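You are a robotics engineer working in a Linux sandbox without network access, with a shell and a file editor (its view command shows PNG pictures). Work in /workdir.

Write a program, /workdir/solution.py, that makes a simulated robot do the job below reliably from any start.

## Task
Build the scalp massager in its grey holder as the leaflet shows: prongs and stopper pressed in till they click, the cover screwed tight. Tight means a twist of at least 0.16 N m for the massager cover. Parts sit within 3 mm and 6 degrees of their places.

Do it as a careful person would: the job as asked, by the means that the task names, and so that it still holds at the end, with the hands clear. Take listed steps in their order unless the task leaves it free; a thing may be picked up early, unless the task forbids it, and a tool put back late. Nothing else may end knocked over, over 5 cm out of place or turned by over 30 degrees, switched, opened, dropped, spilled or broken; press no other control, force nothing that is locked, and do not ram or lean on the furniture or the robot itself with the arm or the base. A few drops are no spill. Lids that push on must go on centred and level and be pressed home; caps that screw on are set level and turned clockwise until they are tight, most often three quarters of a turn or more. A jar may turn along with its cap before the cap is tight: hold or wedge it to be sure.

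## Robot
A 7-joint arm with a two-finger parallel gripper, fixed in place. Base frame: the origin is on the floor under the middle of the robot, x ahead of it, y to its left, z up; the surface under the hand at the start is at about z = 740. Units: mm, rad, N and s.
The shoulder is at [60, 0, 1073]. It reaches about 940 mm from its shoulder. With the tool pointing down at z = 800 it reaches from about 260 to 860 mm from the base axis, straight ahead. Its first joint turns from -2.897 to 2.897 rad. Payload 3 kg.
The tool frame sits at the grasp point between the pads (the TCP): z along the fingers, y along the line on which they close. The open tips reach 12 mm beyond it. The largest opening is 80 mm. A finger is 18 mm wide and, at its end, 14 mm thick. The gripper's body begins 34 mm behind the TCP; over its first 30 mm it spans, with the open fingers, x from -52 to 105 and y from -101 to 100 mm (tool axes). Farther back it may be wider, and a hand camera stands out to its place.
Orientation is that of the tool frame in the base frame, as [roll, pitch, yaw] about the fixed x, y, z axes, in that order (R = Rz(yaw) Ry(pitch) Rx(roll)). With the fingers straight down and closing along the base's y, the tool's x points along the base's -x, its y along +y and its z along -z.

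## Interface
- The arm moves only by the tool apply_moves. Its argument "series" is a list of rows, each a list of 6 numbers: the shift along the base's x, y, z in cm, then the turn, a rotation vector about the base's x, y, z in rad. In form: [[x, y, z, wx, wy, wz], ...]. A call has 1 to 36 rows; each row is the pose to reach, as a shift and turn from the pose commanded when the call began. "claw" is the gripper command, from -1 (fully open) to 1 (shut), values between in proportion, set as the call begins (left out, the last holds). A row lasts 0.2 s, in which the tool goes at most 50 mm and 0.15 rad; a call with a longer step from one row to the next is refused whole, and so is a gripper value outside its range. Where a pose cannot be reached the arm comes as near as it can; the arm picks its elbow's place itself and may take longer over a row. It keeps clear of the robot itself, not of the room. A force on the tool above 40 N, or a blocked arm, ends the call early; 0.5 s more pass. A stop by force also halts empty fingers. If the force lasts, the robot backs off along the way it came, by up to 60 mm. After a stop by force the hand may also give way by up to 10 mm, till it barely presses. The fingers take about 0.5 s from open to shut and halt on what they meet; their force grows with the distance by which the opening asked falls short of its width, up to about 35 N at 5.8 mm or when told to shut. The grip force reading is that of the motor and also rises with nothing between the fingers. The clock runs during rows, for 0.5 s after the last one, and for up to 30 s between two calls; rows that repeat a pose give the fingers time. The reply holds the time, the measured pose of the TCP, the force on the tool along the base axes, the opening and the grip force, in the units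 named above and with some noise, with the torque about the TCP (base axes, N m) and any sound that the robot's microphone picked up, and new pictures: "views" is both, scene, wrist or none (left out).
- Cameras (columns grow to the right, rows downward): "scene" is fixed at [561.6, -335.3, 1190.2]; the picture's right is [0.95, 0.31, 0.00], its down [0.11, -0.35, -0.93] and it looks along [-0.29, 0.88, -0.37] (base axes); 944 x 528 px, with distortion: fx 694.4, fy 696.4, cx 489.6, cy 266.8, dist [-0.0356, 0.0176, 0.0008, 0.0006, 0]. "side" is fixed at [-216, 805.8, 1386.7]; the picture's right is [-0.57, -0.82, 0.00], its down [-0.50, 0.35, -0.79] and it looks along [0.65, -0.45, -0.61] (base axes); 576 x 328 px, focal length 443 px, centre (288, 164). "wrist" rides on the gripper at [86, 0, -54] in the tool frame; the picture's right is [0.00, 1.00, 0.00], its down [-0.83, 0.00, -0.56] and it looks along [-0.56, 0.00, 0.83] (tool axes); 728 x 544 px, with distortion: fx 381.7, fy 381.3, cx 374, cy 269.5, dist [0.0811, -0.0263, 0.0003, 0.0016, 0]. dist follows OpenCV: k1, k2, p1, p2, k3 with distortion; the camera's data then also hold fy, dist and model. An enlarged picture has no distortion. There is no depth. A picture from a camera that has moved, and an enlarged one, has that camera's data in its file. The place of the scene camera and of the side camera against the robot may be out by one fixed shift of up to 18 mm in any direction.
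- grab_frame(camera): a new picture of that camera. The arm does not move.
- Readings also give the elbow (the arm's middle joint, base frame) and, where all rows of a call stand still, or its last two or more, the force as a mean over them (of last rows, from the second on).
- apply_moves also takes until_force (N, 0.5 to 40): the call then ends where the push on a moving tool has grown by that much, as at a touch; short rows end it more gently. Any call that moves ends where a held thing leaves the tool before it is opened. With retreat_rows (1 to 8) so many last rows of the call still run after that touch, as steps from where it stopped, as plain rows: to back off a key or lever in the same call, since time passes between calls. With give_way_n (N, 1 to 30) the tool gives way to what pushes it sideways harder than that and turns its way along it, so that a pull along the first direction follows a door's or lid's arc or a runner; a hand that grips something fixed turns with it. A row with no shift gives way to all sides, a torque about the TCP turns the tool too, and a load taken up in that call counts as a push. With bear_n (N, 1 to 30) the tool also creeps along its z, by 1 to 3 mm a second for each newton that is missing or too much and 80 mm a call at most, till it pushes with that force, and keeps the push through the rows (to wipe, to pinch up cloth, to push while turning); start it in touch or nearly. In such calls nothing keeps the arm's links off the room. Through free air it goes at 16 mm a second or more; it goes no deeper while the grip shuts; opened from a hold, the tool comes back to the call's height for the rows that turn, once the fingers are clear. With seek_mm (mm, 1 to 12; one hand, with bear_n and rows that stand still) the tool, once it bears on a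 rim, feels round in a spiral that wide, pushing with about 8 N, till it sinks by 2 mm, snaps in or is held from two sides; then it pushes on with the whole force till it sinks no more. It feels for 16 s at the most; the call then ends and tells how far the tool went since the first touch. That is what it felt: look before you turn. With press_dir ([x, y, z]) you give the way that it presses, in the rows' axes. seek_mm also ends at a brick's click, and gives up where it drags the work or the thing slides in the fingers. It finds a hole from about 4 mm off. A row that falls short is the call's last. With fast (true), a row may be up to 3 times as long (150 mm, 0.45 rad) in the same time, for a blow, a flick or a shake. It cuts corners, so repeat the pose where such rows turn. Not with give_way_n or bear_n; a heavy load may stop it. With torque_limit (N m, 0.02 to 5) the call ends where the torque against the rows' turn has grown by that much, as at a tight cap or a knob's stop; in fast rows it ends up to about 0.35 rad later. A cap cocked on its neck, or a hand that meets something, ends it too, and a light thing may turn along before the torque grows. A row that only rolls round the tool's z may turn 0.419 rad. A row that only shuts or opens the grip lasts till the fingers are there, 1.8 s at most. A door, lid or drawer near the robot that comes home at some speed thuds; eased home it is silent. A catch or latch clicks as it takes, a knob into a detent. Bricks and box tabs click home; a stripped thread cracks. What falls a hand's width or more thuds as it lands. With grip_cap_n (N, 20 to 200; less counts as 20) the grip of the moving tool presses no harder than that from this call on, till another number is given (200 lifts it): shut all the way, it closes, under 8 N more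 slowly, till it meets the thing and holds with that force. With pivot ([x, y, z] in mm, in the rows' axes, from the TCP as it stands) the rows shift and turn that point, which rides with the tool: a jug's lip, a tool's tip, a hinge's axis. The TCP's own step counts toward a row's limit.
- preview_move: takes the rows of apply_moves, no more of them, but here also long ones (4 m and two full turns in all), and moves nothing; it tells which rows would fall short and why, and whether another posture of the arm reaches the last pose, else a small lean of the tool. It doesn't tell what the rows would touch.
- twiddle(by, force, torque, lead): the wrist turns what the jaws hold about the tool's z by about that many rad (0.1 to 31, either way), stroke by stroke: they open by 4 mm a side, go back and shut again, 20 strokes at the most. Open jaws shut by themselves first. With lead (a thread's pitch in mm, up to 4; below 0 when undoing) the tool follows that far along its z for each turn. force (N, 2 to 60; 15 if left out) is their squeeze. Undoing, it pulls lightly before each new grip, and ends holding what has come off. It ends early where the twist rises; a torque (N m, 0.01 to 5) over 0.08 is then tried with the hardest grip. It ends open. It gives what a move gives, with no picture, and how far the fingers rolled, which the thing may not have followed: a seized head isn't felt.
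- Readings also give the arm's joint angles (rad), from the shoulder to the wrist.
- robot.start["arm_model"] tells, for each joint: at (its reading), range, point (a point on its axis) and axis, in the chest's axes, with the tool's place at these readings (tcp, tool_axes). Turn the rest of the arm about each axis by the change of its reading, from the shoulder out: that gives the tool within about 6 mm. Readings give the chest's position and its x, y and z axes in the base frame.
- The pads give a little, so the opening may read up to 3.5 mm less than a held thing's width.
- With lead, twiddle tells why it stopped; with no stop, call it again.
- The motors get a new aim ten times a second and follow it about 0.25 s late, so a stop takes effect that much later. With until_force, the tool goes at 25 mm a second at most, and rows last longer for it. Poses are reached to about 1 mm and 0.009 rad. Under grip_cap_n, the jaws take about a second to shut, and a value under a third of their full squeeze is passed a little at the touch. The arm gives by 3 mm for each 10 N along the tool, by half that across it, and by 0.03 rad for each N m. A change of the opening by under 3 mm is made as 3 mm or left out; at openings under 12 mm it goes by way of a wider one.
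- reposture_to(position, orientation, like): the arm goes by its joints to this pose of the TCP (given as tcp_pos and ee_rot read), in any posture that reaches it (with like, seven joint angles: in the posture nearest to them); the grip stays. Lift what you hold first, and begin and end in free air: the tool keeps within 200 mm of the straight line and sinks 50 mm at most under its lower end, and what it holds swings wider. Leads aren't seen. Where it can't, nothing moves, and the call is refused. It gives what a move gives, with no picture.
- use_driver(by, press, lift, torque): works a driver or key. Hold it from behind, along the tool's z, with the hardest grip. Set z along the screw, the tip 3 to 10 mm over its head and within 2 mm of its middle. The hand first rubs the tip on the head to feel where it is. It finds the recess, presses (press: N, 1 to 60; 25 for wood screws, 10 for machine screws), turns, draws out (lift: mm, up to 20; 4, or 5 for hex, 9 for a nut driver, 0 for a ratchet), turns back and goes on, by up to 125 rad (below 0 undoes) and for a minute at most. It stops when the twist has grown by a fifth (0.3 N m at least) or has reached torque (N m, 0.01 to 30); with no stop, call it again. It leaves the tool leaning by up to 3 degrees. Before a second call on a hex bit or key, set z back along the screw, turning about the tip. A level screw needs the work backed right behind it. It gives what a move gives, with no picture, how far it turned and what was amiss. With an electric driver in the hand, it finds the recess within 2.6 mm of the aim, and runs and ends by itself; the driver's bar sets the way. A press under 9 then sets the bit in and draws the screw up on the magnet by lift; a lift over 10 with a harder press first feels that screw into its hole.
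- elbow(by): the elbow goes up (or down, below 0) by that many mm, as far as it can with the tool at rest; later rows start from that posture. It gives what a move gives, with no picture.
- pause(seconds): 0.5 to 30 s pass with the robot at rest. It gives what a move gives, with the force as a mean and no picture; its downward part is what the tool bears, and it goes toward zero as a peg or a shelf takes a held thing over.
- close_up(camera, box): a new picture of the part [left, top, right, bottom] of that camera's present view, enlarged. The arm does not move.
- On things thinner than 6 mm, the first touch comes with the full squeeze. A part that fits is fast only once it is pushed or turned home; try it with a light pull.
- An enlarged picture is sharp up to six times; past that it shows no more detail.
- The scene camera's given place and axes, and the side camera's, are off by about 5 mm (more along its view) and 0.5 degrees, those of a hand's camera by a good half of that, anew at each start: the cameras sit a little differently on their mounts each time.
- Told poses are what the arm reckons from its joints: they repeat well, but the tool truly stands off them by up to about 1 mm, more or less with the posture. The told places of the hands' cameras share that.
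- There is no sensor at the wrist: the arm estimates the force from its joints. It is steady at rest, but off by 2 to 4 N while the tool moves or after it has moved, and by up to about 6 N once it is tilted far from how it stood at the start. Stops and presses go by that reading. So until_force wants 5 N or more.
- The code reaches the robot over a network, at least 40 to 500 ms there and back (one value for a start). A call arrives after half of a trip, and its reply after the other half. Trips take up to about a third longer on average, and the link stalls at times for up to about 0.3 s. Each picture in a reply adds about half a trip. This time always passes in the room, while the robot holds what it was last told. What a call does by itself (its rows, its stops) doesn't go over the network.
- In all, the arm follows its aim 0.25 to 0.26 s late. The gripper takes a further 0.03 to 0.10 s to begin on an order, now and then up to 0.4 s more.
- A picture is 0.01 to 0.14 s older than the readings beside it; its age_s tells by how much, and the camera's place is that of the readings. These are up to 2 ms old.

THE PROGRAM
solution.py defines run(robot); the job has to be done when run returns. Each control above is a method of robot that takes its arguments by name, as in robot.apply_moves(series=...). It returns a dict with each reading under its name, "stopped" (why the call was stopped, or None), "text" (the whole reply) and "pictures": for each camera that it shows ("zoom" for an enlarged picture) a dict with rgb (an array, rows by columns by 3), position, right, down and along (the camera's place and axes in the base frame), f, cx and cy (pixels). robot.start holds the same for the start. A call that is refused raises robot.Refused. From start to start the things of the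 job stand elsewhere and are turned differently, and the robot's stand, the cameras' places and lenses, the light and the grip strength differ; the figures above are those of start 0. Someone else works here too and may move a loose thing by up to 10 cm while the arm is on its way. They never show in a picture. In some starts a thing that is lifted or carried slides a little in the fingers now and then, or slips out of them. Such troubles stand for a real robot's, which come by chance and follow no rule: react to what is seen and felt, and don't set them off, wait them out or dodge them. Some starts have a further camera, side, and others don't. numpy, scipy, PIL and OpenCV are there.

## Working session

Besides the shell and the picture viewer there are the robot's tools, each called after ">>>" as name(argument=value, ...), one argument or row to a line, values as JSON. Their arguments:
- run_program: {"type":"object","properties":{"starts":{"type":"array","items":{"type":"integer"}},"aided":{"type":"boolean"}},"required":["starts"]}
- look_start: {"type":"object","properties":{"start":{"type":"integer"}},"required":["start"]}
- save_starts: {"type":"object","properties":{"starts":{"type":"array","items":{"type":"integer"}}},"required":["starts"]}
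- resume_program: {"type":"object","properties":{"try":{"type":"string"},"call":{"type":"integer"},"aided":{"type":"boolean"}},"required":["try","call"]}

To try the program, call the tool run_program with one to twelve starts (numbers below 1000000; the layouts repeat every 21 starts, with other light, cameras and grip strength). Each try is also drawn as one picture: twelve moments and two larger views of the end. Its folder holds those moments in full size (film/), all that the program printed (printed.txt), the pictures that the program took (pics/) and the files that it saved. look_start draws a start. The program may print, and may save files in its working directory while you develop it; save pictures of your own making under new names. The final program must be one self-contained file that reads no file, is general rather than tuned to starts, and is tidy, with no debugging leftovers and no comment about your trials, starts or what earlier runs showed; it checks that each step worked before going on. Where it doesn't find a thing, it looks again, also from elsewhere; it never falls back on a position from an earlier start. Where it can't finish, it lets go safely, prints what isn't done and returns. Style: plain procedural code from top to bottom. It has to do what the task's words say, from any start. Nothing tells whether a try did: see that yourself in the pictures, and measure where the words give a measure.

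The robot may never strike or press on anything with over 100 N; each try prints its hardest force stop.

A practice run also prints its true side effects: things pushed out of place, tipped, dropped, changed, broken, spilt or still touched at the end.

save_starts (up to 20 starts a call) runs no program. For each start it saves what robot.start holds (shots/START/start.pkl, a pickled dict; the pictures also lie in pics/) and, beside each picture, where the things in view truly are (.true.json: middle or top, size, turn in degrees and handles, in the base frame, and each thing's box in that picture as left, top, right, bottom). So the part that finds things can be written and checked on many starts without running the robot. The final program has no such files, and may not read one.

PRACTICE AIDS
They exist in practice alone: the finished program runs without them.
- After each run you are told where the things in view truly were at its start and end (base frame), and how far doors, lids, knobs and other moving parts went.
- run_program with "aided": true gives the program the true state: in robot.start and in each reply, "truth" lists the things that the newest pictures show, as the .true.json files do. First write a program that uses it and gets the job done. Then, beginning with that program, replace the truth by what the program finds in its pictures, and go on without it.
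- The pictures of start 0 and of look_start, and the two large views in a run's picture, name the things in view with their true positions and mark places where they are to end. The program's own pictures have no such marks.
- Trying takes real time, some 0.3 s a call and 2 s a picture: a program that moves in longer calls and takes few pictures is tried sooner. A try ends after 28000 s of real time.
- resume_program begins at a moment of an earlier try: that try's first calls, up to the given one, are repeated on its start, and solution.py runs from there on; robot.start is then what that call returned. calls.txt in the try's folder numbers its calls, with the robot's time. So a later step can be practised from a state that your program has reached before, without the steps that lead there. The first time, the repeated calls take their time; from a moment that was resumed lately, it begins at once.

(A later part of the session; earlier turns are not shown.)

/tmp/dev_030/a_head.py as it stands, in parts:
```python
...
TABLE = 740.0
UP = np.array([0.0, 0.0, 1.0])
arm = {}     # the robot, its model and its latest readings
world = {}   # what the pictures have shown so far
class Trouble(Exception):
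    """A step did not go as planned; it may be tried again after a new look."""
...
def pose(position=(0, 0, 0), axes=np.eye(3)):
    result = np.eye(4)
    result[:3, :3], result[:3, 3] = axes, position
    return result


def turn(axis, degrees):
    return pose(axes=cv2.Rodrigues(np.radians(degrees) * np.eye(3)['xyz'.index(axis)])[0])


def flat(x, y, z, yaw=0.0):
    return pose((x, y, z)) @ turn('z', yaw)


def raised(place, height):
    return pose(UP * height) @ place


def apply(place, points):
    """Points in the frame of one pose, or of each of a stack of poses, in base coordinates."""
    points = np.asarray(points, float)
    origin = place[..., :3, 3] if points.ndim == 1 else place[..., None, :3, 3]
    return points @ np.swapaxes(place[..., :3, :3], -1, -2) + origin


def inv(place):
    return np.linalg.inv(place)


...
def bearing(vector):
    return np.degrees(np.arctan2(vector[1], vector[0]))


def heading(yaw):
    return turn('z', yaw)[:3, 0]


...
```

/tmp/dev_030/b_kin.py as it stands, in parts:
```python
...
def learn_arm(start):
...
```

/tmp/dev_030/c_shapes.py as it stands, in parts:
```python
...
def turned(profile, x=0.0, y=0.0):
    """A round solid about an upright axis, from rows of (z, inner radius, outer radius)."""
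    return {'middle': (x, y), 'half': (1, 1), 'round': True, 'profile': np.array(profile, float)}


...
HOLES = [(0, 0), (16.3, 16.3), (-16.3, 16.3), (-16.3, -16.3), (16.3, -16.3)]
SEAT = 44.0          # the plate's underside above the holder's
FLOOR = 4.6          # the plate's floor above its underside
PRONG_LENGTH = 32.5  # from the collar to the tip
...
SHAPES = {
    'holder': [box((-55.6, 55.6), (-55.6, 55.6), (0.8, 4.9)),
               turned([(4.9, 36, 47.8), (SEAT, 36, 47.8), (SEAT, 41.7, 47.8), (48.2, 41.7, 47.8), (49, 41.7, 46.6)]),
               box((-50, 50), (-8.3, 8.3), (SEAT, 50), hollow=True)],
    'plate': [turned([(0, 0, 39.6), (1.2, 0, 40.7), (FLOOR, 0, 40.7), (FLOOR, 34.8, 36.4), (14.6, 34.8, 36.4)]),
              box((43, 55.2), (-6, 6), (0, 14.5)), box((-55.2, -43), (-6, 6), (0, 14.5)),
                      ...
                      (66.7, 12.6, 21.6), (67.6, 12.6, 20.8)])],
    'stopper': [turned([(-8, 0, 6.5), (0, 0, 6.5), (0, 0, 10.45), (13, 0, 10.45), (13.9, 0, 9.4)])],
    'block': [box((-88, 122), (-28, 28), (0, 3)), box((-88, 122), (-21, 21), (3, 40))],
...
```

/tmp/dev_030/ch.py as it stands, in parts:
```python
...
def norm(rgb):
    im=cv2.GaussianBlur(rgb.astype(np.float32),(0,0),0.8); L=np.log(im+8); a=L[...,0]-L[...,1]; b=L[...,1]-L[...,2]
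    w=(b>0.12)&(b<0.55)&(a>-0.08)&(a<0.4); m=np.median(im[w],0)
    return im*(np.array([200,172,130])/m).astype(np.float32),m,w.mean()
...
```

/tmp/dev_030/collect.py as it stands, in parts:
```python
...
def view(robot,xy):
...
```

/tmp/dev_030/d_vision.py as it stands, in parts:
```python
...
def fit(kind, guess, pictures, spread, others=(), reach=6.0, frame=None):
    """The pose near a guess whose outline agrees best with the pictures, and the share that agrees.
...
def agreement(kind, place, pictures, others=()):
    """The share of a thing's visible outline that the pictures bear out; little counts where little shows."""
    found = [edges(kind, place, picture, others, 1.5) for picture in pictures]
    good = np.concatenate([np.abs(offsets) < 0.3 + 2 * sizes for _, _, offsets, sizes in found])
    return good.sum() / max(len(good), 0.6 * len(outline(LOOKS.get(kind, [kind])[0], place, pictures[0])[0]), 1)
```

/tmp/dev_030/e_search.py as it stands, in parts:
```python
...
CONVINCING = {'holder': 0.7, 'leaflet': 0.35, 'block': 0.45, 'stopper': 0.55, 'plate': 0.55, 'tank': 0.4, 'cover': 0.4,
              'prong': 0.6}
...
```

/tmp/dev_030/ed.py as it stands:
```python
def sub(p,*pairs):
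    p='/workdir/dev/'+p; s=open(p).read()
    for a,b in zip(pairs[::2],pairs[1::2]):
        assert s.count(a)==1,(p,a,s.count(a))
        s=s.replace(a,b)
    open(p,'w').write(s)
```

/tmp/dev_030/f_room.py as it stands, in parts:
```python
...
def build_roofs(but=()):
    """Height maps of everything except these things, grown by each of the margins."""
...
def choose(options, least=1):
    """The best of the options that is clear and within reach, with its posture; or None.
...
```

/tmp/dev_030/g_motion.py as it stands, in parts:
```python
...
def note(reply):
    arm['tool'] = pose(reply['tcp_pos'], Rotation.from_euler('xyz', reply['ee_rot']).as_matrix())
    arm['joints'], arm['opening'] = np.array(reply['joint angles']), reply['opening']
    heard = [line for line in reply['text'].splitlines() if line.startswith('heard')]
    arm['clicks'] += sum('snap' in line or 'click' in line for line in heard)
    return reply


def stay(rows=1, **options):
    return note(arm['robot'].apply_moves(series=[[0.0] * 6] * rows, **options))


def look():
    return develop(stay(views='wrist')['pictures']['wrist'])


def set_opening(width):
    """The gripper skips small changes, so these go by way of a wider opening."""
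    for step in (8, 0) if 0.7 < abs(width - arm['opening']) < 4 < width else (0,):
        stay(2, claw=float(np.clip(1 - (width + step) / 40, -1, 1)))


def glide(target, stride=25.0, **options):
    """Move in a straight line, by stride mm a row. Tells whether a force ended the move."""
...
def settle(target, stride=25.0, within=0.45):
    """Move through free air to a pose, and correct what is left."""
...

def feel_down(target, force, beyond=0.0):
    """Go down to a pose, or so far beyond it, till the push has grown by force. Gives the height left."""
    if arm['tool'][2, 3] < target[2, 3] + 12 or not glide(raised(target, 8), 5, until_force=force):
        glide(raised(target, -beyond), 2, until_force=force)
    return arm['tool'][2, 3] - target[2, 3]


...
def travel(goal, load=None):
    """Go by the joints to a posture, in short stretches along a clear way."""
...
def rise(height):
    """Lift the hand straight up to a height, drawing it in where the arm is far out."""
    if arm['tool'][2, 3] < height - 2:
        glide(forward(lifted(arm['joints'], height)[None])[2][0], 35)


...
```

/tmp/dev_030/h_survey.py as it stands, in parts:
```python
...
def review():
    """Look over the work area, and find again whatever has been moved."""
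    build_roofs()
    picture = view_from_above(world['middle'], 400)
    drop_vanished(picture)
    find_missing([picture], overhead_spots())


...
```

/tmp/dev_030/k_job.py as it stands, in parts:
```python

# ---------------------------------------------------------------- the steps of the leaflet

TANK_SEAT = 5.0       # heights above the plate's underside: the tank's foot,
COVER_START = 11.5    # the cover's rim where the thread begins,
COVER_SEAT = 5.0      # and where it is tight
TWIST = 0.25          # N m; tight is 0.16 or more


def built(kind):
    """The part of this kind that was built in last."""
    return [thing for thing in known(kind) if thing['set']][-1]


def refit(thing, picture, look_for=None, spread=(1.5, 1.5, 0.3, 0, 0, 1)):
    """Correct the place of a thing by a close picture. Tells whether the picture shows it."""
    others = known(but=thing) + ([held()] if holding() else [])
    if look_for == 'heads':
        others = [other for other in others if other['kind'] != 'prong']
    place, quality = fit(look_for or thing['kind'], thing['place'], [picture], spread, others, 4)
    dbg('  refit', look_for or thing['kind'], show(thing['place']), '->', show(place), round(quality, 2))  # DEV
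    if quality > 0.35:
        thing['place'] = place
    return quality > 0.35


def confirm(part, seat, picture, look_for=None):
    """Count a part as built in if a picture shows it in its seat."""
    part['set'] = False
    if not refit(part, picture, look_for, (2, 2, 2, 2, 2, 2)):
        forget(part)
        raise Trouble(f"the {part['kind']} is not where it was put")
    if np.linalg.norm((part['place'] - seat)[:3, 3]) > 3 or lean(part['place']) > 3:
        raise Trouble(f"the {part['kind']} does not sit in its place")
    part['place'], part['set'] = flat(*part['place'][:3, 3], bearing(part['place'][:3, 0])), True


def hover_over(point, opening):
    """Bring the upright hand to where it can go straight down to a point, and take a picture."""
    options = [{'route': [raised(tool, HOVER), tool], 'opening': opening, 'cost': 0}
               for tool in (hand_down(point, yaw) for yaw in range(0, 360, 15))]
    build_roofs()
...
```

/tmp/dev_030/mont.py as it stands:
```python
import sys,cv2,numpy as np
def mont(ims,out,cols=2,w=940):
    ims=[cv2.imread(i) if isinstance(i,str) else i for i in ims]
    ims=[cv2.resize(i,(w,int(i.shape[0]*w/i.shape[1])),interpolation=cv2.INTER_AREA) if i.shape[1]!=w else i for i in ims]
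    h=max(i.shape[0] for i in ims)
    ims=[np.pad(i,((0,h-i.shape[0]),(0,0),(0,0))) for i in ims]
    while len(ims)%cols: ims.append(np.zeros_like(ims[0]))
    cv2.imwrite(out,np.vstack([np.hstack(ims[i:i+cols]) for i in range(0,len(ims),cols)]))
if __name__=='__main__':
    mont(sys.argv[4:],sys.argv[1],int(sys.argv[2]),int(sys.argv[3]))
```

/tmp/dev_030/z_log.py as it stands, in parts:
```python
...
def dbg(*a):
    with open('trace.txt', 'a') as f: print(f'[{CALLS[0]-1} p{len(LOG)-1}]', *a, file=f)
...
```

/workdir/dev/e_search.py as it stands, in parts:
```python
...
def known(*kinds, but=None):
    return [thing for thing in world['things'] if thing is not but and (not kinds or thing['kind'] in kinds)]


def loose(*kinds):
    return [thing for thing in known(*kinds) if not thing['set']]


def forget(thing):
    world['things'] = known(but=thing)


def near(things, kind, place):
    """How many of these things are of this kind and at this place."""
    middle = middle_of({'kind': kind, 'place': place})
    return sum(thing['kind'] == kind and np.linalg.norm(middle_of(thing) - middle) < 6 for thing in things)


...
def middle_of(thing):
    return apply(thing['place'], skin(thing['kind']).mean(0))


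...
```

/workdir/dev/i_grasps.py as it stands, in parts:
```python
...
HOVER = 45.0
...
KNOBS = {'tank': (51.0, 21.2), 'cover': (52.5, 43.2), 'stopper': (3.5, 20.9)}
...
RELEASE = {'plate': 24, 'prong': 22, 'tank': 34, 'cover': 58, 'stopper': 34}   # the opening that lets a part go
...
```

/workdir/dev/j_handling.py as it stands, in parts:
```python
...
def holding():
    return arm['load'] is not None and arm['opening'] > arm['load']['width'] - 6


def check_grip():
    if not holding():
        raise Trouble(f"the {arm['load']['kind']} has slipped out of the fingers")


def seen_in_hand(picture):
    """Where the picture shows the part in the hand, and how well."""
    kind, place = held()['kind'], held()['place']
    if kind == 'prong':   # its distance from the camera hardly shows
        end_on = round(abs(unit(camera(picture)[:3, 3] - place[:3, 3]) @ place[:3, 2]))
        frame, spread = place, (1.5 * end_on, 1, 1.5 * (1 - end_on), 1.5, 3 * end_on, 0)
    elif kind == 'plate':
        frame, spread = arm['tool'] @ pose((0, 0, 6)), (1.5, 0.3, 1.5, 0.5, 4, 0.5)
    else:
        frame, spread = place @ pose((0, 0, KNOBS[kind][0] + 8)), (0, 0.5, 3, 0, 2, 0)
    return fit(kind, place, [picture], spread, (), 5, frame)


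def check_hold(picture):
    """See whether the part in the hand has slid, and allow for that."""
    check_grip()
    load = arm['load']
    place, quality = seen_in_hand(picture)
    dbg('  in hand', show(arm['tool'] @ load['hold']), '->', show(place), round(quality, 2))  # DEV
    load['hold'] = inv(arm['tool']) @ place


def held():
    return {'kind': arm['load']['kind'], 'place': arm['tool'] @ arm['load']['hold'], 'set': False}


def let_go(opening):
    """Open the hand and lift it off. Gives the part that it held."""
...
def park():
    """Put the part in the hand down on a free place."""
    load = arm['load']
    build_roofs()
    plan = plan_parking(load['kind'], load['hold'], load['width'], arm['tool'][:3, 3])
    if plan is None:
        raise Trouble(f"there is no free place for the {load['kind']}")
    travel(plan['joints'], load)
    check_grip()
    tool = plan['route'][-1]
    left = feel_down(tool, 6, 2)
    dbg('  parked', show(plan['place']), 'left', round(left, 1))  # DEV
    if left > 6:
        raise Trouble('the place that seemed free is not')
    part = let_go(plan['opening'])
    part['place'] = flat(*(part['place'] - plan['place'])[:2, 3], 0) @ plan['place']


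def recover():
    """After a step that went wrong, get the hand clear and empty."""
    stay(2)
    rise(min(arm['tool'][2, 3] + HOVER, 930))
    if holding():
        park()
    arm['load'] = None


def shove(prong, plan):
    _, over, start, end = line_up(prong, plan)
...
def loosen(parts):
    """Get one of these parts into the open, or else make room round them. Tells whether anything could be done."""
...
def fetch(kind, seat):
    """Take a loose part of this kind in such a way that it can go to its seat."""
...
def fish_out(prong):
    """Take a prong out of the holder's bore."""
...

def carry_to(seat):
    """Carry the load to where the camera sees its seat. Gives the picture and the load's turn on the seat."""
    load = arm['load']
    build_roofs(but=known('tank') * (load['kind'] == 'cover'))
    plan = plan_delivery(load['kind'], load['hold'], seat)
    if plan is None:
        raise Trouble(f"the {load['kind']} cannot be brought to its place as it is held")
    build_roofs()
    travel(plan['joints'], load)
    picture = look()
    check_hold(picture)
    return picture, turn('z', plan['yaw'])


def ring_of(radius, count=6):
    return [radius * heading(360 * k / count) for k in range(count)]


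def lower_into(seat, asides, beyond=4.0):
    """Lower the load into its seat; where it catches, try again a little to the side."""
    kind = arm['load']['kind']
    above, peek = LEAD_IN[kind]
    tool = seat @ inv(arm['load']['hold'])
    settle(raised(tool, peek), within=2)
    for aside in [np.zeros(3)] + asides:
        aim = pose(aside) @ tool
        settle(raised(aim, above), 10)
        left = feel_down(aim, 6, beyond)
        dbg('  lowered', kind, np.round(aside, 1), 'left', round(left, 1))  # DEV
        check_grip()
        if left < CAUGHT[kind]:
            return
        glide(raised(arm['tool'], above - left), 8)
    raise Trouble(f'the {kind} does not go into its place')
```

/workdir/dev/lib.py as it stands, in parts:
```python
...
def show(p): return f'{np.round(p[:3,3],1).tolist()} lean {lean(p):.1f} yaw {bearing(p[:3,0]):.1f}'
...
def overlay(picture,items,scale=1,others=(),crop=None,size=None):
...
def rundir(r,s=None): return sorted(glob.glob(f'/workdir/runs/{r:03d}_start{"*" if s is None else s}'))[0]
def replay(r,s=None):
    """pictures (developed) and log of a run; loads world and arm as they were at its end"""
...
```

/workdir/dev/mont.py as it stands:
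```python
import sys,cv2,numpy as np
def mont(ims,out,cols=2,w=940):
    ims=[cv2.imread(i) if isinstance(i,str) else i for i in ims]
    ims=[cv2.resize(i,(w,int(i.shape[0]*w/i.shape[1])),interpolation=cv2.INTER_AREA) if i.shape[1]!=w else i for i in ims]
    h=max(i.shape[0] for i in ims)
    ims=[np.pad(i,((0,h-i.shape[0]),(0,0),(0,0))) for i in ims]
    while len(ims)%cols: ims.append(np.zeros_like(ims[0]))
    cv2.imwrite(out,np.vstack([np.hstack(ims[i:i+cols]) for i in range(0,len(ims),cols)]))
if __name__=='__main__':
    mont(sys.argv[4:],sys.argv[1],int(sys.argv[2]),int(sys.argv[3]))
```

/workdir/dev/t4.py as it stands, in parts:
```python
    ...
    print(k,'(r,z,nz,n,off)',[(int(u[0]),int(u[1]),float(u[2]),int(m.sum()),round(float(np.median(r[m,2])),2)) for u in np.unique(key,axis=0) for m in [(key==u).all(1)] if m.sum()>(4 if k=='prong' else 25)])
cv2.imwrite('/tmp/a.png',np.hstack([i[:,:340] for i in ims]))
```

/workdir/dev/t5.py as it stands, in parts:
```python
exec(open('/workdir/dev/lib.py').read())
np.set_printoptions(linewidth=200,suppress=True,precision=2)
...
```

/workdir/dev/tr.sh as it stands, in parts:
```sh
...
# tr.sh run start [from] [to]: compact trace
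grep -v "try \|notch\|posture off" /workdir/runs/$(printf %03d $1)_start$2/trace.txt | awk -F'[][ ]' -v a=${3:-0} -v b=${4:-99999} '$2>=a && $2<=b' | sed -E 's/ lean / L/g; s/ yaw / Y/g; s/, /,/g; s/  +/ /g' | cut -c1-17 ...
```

```bash
cd /workdir && cat > /tmp/v.py <<'E'
exec(open('/workdir/dev/lib.py').read())
import collections
R=collections.defaultdict(list); ims=[]
for r,s in [(25,2),(25,3),(25,10),(25,11),(30,0),(30,1),(30,6),(30,17)]:
  P=replay(r,s); T=open(rundir(r,s)+'/trace.txt').read().splitlines()
  for k,p in enumerate(P):
    l=p['log']
    if l['by'][-1]!='carry_to' or l['load']['kind'] not in KNOBS: continue
    h=l['load']['hold']; h=h@turn('z',bearing(inv(h)[:3,1])+90); l['load']['hold']=h
    arm.update(mount=l['mount'],load=l['load'],tool=l['tool'])
    before=held()['place']; place,q=seen_in_hand(p); kind=l['load']['kind']
    d=inv(before)@place; rv=Rotation.from_matrix(d[:3,:3]).as_rotvec(degrees=True)
    left=[t.split()[-1] for t in T if f' p{k}]' in t and 'lowered' in t]
    R[kind].append(f"{s}:{k} {' '.join(f'{x:.1f}' for x in d[:3,3])} r {rv[1]:.1f} q{q:.2f}/{agreement(l['load']['kind'],before,[p]):.2f} L{left[0]}")
    if kind=='stopper': ims.append(overlay(p,[(kind,before)],crop=2,size=300))
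for k,v in R.items(): print(k); print(' | '.join(v))
cv2.imwrite('/tmp/a.png',np.vstack([np.hstack(ims[:4]),np.hstack(ims[4:])]))
E
python3 /tmp/v.py
```

```text
tank
2:54 0.7 -0.3 -0.7 r -0.7 q0.77/0.71 L0.2 | 3:64 1.1 -0.7 0.8 r -1.1 q0.57/0.39 L6.4 | 10:56 0.9 0.0 -1.2 r -0.9 q0.82/0.67 L-0.4 | 11:52 -0.2 -0.6 0.0 r 0.2 q0.88/0.80 L2.1 | 0:52 -0.2 0.6 -0.4 r 0.2 q0.74/0.67 L7.1 | 0:55 -1.2 0.6 0.3 r 1.2 q0.83/0.57 L2.0 | 0:59 1.4 0.2 1.3 r -1.4 q0.85/0.82 L6.6 | 0:62 0.1 0.6 0.1 r -0.1 q0.84/0.84 L0.0 | 1:62 0.3 0.5 0.3 r -0.3 q0.62/0.61 L2.2 | 6:73 -1.0 0.5 0.4 r 0.9 q0.77/0.73 L7.6 | 6:76 0.3 0.6 -0.7 r -0.3 q0.78/0.74 L0.1 | 17:84 0.4 0.3 -0.7 r -0.4 q0.75/0.69 L-0.0
cover
2:58 -0.2 -0.5 0.1 r 0.2 q0.57/0.60 L-0.4 | 3:68 0.1 -0.3 -0.7 r -0.1 q0.56/0.60 L1.2 | 10:60 -0.0 -0.3 -0.1 r 0.0 q0.78/0.79 L-0.5 | 11:56 0.5 -0.8 -0.4 r -0.5 q0.80/0.59 L-0.8 | 0:66 -0.1 0.3 -0.4 r 0.1 q0.76/0.75 L0.1 | 1:66 1.2 0.2 -0.1 r -1.2 q0.76/0.70 L0.5 | 6:80 0.3 0.8 -0.3 r -0.3 q0.64/0.56 L-0.3 | 17:90 0.4 0.3 -0.3 r -0.4 q0.80/0.77 L-0.1
stopper
2:63 -1.1 -0.0 -0.0 r 5.3 q0.39/0.29 L0.3 | 3:73 -1.5 -0.7 -0.0 r 7.6 q0.63/0.22 L0.8 | 10:65 -0.6 0.4 0.4 r 3.1 q0.19/0.26 L0.5 | 11:61 -1.8 0.6 0.1 r 9.2 q0.71/0.22 L0.6 | 0:71 -1.3 -0.3 -0.0 r 6.7 q0.42/0.29 L-0.7 | 1:71 -1.1 0.2 -0.7 r 5.3 q0.54/0.59 L0.1 | 6:85 0.1 0.1 3.6 r -0.7 q0.06/0.00 L0.9 | 17:95 -1.3 -0.5 -0.3 r 6.3 q0.56/0.38 L0.7
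```

View /tmp/a.png

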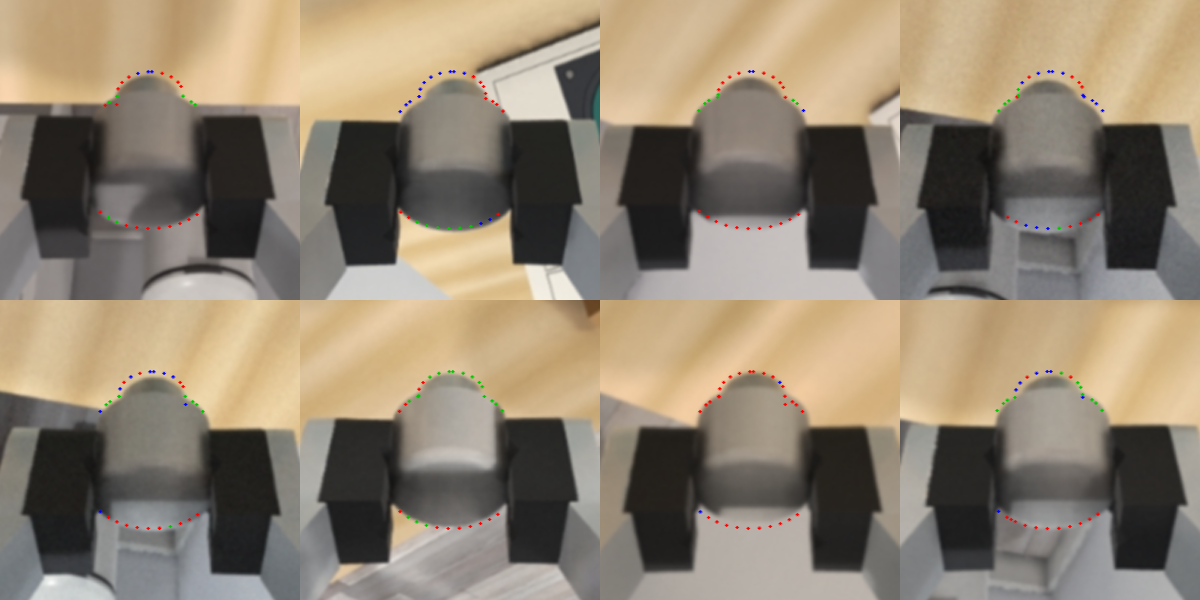

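```bash
cd /workdir && cat > /tmp/v.py <<'E'
exec(open('/workdir/dev/lib.py').read())
P=replay(30,12)
ims=[]
for k in (27,28,32,36):
    p=P[k]; h=[t for t in p['log']['things'] if t['kind']=='holder'][0]
    arm['mount']=p['log']['mount']
    ims.append(overlay(p,[('plate',raised(h['place'],SEAT))],crop=1.3,size=380))
cv2.imwrite('/tmp/a.png',np.hstack(ims))
for k in (27,28): print(P[k]['log']['tool'].round(2))
E
python3 /tmp/v.py; sed -n 127,162p runs/030_start12/calls.txt | awk '{printf "%s:%s:%s ",$1,$2,substr($4,1,3)}'
```

```text
[[-3.600e-01  7.100e-01 -6.000e-01  6.315e+02]
 [ 3.700e-01  7.000e-01  6.100e-01  4.555e+02]
 [ 8.600e-01 -0.000e+00 -5.200e-01  8.747e+02]
 [ 0.000e+00  0.000e+00  0.000e+00  1.000e+00]]
[[ 5.9000e-01  7.0000e-01  4.0000e-01  5.4900e+02]
 [ 5.8000e-01 -7.2000e-01  3.9000e-01  4.8120e+02]
 [ 5.6000e-01  0.0000e+00 -8.3000e-01  1.0473e+03]
 [ 0.0000e+00  0.0000e+00  0.0000e+00  1.0000e+00]]
127:282.3:app 128:283.2:app 129:284.1:app 130:285.4:app 131:286.3:app 132:287.2:app 133:288.1:app 134:289.1:app 135:290.4:app 136:291.4:app 137:292.3:app 138:293.2:app 139:294.1:app 140:295.5:app 141:296.4:app 142:297.3:app 143:298.2:app 144:299.1:app 145:300.4:app 146:301.3:app 147:302.5:app 148:303.4:app 149:304.4:app 150:305.8:app 151:306.7:app 152:307.8:app 153:308.9:app 154:311.2:rep 155:312.9:rep 156:314.6:rep 157:315.9:rep 158:318.6:app 159:320.4:app 160:321.6:app 161:323.4:app 162:326.4:rep 
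```

View /tmp/a.png

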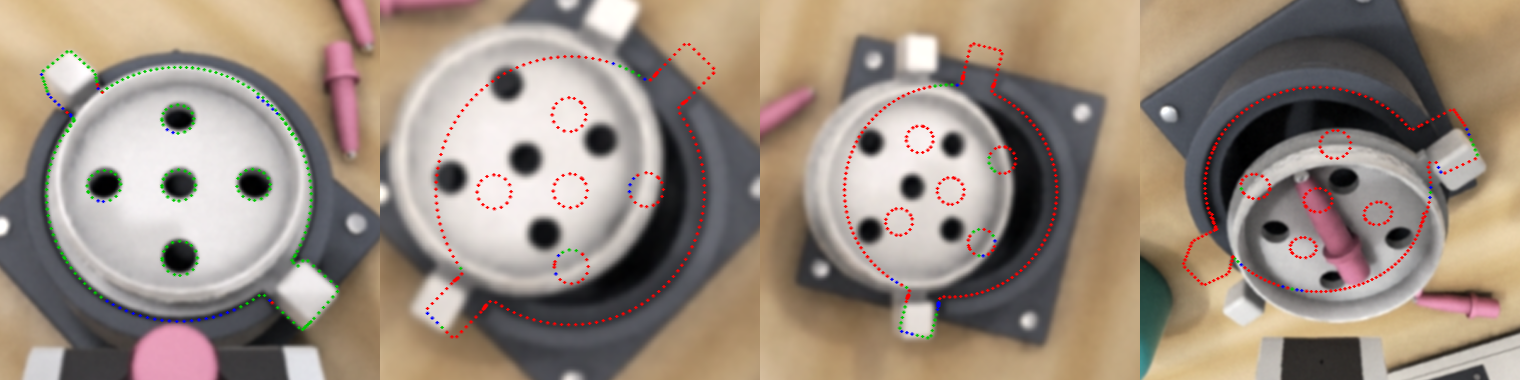

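```bash
cd /workdir && python3 - <<'E'
exec(open('/workdir/dev/ed.py').read())
sub('c_shapes.py',"turned([(-8, 0, 6.5), (0, 0, 6.5),","turned([(-8, 0, 4.8), (-6, 0, 6.5), (0, 0, 6.5),")
sub('j_handling.py',
"(0, 0.5, 3, 0, 2, 0)","(0.4, 0.5, 2, 0, 1.2, 0)",
'''    """See whether the part in the hand has slid, and allow for that."""
    check_grip()
    load = arm['load']
    place, quality = seen_in_hand(picture)
    dbg('  in hand', show(arm['tool'] @ load['hold']), '->', show(place), round(quality, 2))  # DEV
    load['hold'] = inv(arm['tool']) @ place
''','''    """Allow for a small slide of the part in the hand; one that has slid far has to be taken anew."""
    check_grip()
    load = arm['load']
    if load['kind'] == 'stopper':   # in the hand's shadow it can't be told from its background
        return
    place, quality = seen_in_hand(picture)
    dbg('  in hand', show(arm['tool'] @ load['hold']), '->', show(place), round(quality, 2))  # DEV
    if quality > 0.45:
        load['hold'] = inv(arm['tool']) @ place
    elif load['kind'] not in KNOBS:
        raise Trouble(f"the {load['kind']} has slid in the fingers")
''',
'''    left = feel_down(tool, 6, 2)
    dbg('  parked', show(plan['place']), 'left', round(left, 1))  # DEV
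    if left > 6:
        raise''','''    left = feel_down(tool, 6, 2)
    dbg('  parked', show(plan['place']), 'left', round(left, 1))  # DEV
    check_grip()
    if left > 15:
        arm['failed'].append(tool)
        raise''',
'''def recover():
    """After a step that went wrong, get the hand clear and empty."""
    stay(2)
    rise(min(arm['tool'][2, 3] + HOVER, 930))
    if holding():
        park()
    arm['load'] = None


''','',
'''        left = feel_down(aim, 6, beyond)
''','''        left = feel_down(aim, 6, beyond, 1)
''',
'''        glide(raised(arm['tool'], above - left), 8)
''','''        if left > above - 3:
            break
        glide(raised(arm['tool'], above - left), 8)
''')
sub('g_motion.py',
'''def feel_down(target, force, beyond=0.0):''','''def feel_down(target, force, beyond=0.0, stride=2):''',
'''    if arm['tool'][2, 3] < target[2, 3] + 12 or not glide(raised(target, 8), 5, until_force=force):
        glide(raised(target, -beyond), 2, until_force=force)''',
'''    if arm['tool'][2, 3] < target[2, 3] + 15 or not glide(raised(target, 11), 2.5 * stride, until_force=force):
        glide(raised(target, -beyond), stride, until_force=force)''')
open('/workdir/dev/k_job.py','w').write('''

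# ---------------------------------------------------------------- the steps of the leaflet

TANK_SEAT = 5.0       # heights above the plate's underside: the tank's foot,
COVER_START = 11.5    # the cover's rim where the thread begins,
COVER_SEAT = 5.0      # and where it is tight
TWIST = 0.4           # N m; tight is 0.16 or more


def built(*kinds):
    return [thing for thing in known(*kinds) if thing['set']]


def over(kind, height):
    """The pose so far above a part that is built in."""
    return raised(built(kind)[0]['place'], height)


def refit(thing, picture, look_for=None, spread=(1.5, 1.5, 0.3, 0, 0, 1)):
    """Correct the place of a thing by a close picture. Gives how well the picture shows it."""
    others = known(but=thing) + ([held()] if holding() else [])
    if look_for == 'heads':
        others = [other for other in others if other['kind'] != 'prong']
    place, quality = fit(look_for or thing['kind'], thing['place'], [picture], spread, others, 4)
    dbg('  refit', look_for or thing['kind'], show(thing['place']), '->', show(place), round(quality, 2))  # DEV
    if quality > 0.45:
        thing['place'] = place
    return quality


def locate(kind, picture, look_for=None):
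    """Correct the place of the built-in part that the next one goes into."""
    if refit(built(kind)[0], picture, look_for) < 0.25:
        raise Trouble(f'the {kind} is not in its place any more')


def confirm(part, seat, picture, tolerance):
    """Count a part as built in if a picture shows it level in its seat, at most tolerance too high."""
    kind = part['kind']
    part['place'] = flat(*part['place'][:3, 3], bearing(part['place'][:3, 0]))
    quality = refit(part, picture, spread=(2, 2, 3, 0, 0, 2))
    offset = (part['place'] - seat)[:3, 3]
    part['set'] = quality > 0.55 and np.linalg.norm(offset) < 4 and offset[2] < tolerance
    if not part['set']:
        part['place'], quality = fit(kind, part['place'], [picture], (5, 5, 5, 6, 6, 6), known(but=part), 8)
        dbg('  askew', show(part['place']), round(quality, 2))  # DEV
        if quality < CONVINCING[kind]:
            forget(part)
        raise Trouble(f'the {kind} does not sit in its place')


def hover_over(point, opening):
    """Bring the upright hand to where it can go straight down to a point, and take a picture."""
    options = [{'route': [raised(tool, HOVER), tool], 'opening': opening, 'cost': 0}
               for tool in (hand_down(point, yaw) for yaw in range(0, 360, 15))]
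    build_roofs(but=[thing for thing in known() if np.linalg.norm((middle_of(thing) - point)[:2]) < 40 > thing['set']])
    plan = choose(options)
    if plan is None:
        raise Trouble('the hand cannot get over the holder')
    set_opening(opening)
    build_roofs()
    travel(plan['joints'])
    return look()


def prongs_by_holder(least, most):
    return [prong for prong in loose('prong') if prong['place'][2, 3] < TABLE + 25
            and least <= np.linalg.norm((middle_of(prong) - world['middle'])[:2]) < most]


def clear_holder():
    """Prongs that lie close to the holder would be harder to get at once the plate is in."""
    world['clearings'] -= 1
    review()
    if not loosen(prongs_by_holder(30, 85)):
        world['clearings'] = 0


def in_hole(hole):
    """The pose of a prong that is in this hole of the plate."""
    return built('plate')[0]['place'] @ pose((*hole, FLOOR))


def empty_holes():
    return [hole for hole in HOLES if not near(built('prong'), 'prong', in_hole(hole))]


def inspect_plate(plate, hole=(0, 0)):
    """From over a hole, check that the plate sits in the holder, and note the prongs that stand in it."""
    seat = over('holder', SEAT)
    picture = hover_over(apply(pose(seat[:3, 3], plate['place'][:3, :3]), (*hole, 38)), 0)
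    confirm(plate, seat, picture, 1.3)
    for hole in empty_holes():
        prong = {'kind': 'prong', 'place': in_hole(hole), 'set': True}
        if refit(prong, picture, 'head', (0.7, 0.7, 3, 0, 0, 0)) > 0.6:
            world['things'].append(prong)


def place_plate():
    review()
    for prong in prongs_by_holder(0, 30):
        fish_out(prong)
    seat = over('holder', SEAT)
    fetch('plate', seat)
    _, spin = carry_to(seat)
    lower_into(seat @ spin, ring_of(1.8))
    plate = let_go(RELEASE['plate'])
    for prong in built('prong'):   # they have ridden along
        forget(prong)
    inspect_plate(plate)


def place_prong():
    hole = empty_holes()[0]
    depth = pose((0, 0, PRONG_LENGTH - 9))
    fetch('prong', in_hole(hole) @ depth)
    picture, spin = carry_to(in_hole(hole) @ depth)
    locate('plate', picture)
    ahead, aside = (heading(bearing(arm['tool'][:3, 0]) + angle) for angle in (0, 90))
    lower_into(in_hole(hole) @ depth @ spin, [3 * ahead, -3 * ahead, 3 * aside, -3 * aside, 6 * ahead, -6 * ahead], 0)
    forget(let_go(RELEASE['prong']))
    inspect_plate(built('plate')[0], hole)
    if hole in empty_holes():
        raise Trouble('the prong does not stand in its hole')


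def press(part, forces, done):
    """Press on a part with the shut fingers, harder each time, till done. Gives how far above its seat it then is."""
    top = apply(part['place'], (0, 0, SHAPES[part['kind']][0]['profile'][-1, 0] + 12.3))
    if np.linalg.norm(arm['tool'][:3, 3] - top - HOVER * UP) > 12 or arm['opening'] > 2:
        hover_over(top + 4 * UP, 0)
    tool = pose(top, arm['tool'][:3, :3])
    for force in forces:
        settle(raised(tool, 7), 12)
        glide(raised(tool, -18), 1, until_force=force)
        dbg('  pressed', force, 'left', round(arm['tool'][2, 3] - tool[2, 3], 1))  # DEV
        if done():
            break
    height = arm['tool'][2, 3] - top[2]
    glide(raised(tool, HOVER), 12)
    return height


def press_home():
    """Press in the prong or the stopper that was put in last, till it clicks."""
    part = [part for part in built('prong', 'stopper') if not part.get('pressed')][-1]
    clicks = arm['clicks']
    press(part, (22, 28, 34, 34), lambda: arm['clicks'] > clicks)
    part['pressed'] = True


def place_tank():
    fetch('tank', over('plate', TANK_SEAT))
    picture, spin = carry_to(over('plate', TANK_SEAT))
    locate('plate', picture, 'heads')
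    seat = over('plate', TANK_SEAT)
    lower_into(seat @ spin, ring_of(0.8) + ring_of(1.6))
    tank = let_go(RELEASE['tank'])
    tank['place'][2, 3] = seat[2, 3]
    height = press(tank, [10], lambda: True)
    confirm(tank, seat, look(), 2)
    if height > 1.5:
        tank['set'] = False
        raise Trouble('the tank stands too high')


def place_cover():
    fetch('cover', over('plate', COVER_START))
    picture, spin = carry_to(over('plate', COVER_START))
    locate('tank', picture)
    seat = over('plate', COVER_START)
    seat[:2, 3] = (seat + over('tank', 0))[:2, 3] / 2
    lower_into(seat @ spin, ring_of(1.5))
    cover = let_go(RELEASE['cover'])
    confirm(cover, seat, hover_over(apply(seat, (0, 0, 82)), RELEASE['cover']), 3)


def twist_cover(cover, by):
    """Turn the cover by its knob. Tells whether the twist rose to what was asked for."""
    tool = pose(apply(cover['place'], (0, 0, 64.5)), arm['tool'][:3, :3])
    settle(raised(tool, 25))
    if feel_down(tool, 8) > 2.5:
        raise Trouble('the fingers do not get round the knob of the cover')
    for _ in range(5 if by > 0 else 1):
        reason = note(arm['robot'].twiddle(by=by, force=30, torque=TWIST * (1 + (by < 0)), lead=3 * np.sign(by)))['stopped']
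        dbg('  twiddle', reason, arm['tool'][:3, 3], arm['joints'][6])  # DEV
        if reason:
            break
    set_opening(RELEASE['cover'])
    glide(raised(arm['tool'], 60), 12)
    refit(cover, look(), spread=(1.5, 1.5, 6, 0, 0, 0))
    return 'torque' in (reason or '')


def screw_cover():
    """Screw the cover down; if it binds while still high, undo it so that it is put on again."""
    cover = built('cover')[0]
    knob = apply(cover['place'], (0, 0, 82))
    if np.linalg.norm(arm['tool'][:3, 3] - knob - HOVER * UP) > 8:
        refit(cover, hover_over(knob, RELEASE['cover']), spread=(1.5, 1.5, 4, 0, 0, 0))
    bound = twist_cover(cover, 6.3)
    height = (cover['place'] - over('plate', COVER_SEAT))[2, 3]
    cover['tight'] = bound and height < 2.5
    if height >= 2.5:
        twist_cover(cover, -6.3 * (1 + max(0, COVER_START - COVER_SEAT - height) / 3))
        cover['set'] = False
    if not cover['tight']:
        raise Trouble('the cover is not screwed home')


def place_stopper():
    fetch('stopper', over('tank', 73))
    picture, spin = carry_to(over('tank', 73))
    refit(built('tank')[0], picture, 'tank mouth')
    seat, clicks = over('tank', 73), arm['clicks']
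    lower_into(seat @ spin, ring_of(1.2) + ring_of(2.4))
    stopper = let_go(RELEASE['stopper'])
    stopper['set'] = stopper['pressed'] = arm['clicks'] > clicks
    if not stopper['set']:
        confirm(stopper, seat, hover_over(apply(seat, (0, 0, 30)), 0), 3)


def recover():
    """After a step that went wrong, empty the hand and see how the plate stands, if it is in plain view."""
    stay(2)
    rise(min(arm['tool'][2, 3] + HOVER, 930))
    if holding():
        park()
    arm.update(load=None, troubled=False)
    tank_away = any(np.linalg.norm((middle_of(tank) - world['middle'])[:2]) > 70 for tank in known('tank'))
    if built('plate') and tank_away:
        inspect_plate(built('plate')[0])


def next_step():
    """What is to be done next, going by what is built so far; None at the end."""
    snapping = built('prong', 'stopper')
    needs = [(arm['troubled'], recover),
             (not world.get('surveyed'), survey),
             (world.get('clearings'), clear_holder),
             (not built('plate'), place_plate),
             (arm['clicks'] < len(snapping) and not all(part.get('pressed') for part in snapping), press_home),
             (len(built('prong')) < len(HOLES), place_prong),
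             (not built('tank'), place_tank),
             (not built('cover'), place_cover),
             (not all(cover.get('tight') for cover in built('cover')), screw_cover),
             (not built('stopper'), place_stopper)]
    return next((step for needed, step in needs if needed), None)


def withdraw():
    """Leave the hand empty and clear of everything."""
    if holding():
        glide(raised(arm['tool'], TABLE - arm['tool'][2, 3]), 4, until_force=6)
        let_go(arm['opening'] + 12)
    rise(1000)


def report():
    covers = built('cover')
    done = {'the plate is not in the holder': built('plate'),
            'not all prongs are in': len(built('prong')) == len(HOLES),
            'the tank is not on': built('tank'),
            'the cover is not screwed tight': covers and covers[0].get('tight'),
            'the stopper is not in': built('stopper'),
            f"{arm['clicks']} of the 6 clicks were heard": arm['clicks'] >= 6}
    missing = [text for text, fact in done.items() if not fact]
    print(f"Not done: {'; '.join(missing)}." if missing else 'The massager is built.')


def run(robot):
    arm.update(robot=robot, mount=np.eye(4), gain=1.0, load=None, clicks=0, troubled=False,
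               refused=[], failed=[], mistaken=[], handled=set())
    world['things'] = []
    learn_arm(robot.start)
    note(robot.start)
    setbacks = []
    while len(setbacks) < 30 and setbacks[-6:] != setbacks[-1:] * 6 + [None] * (not setbacks) and (step := next_step()):
        try:
            step()
        except (Trouble, robot.Refused) as trouble:
            dbg('TROUBLE', step.__name__, trouble)  # DEV
            print(f"{step.__name__.replace('_', ' ')}: {trouble}")
            setbacks.append(str(trouble))
            arm['troubled'] = True
    withdraw()
    report()
''')
E
```

```text
(no output)
```

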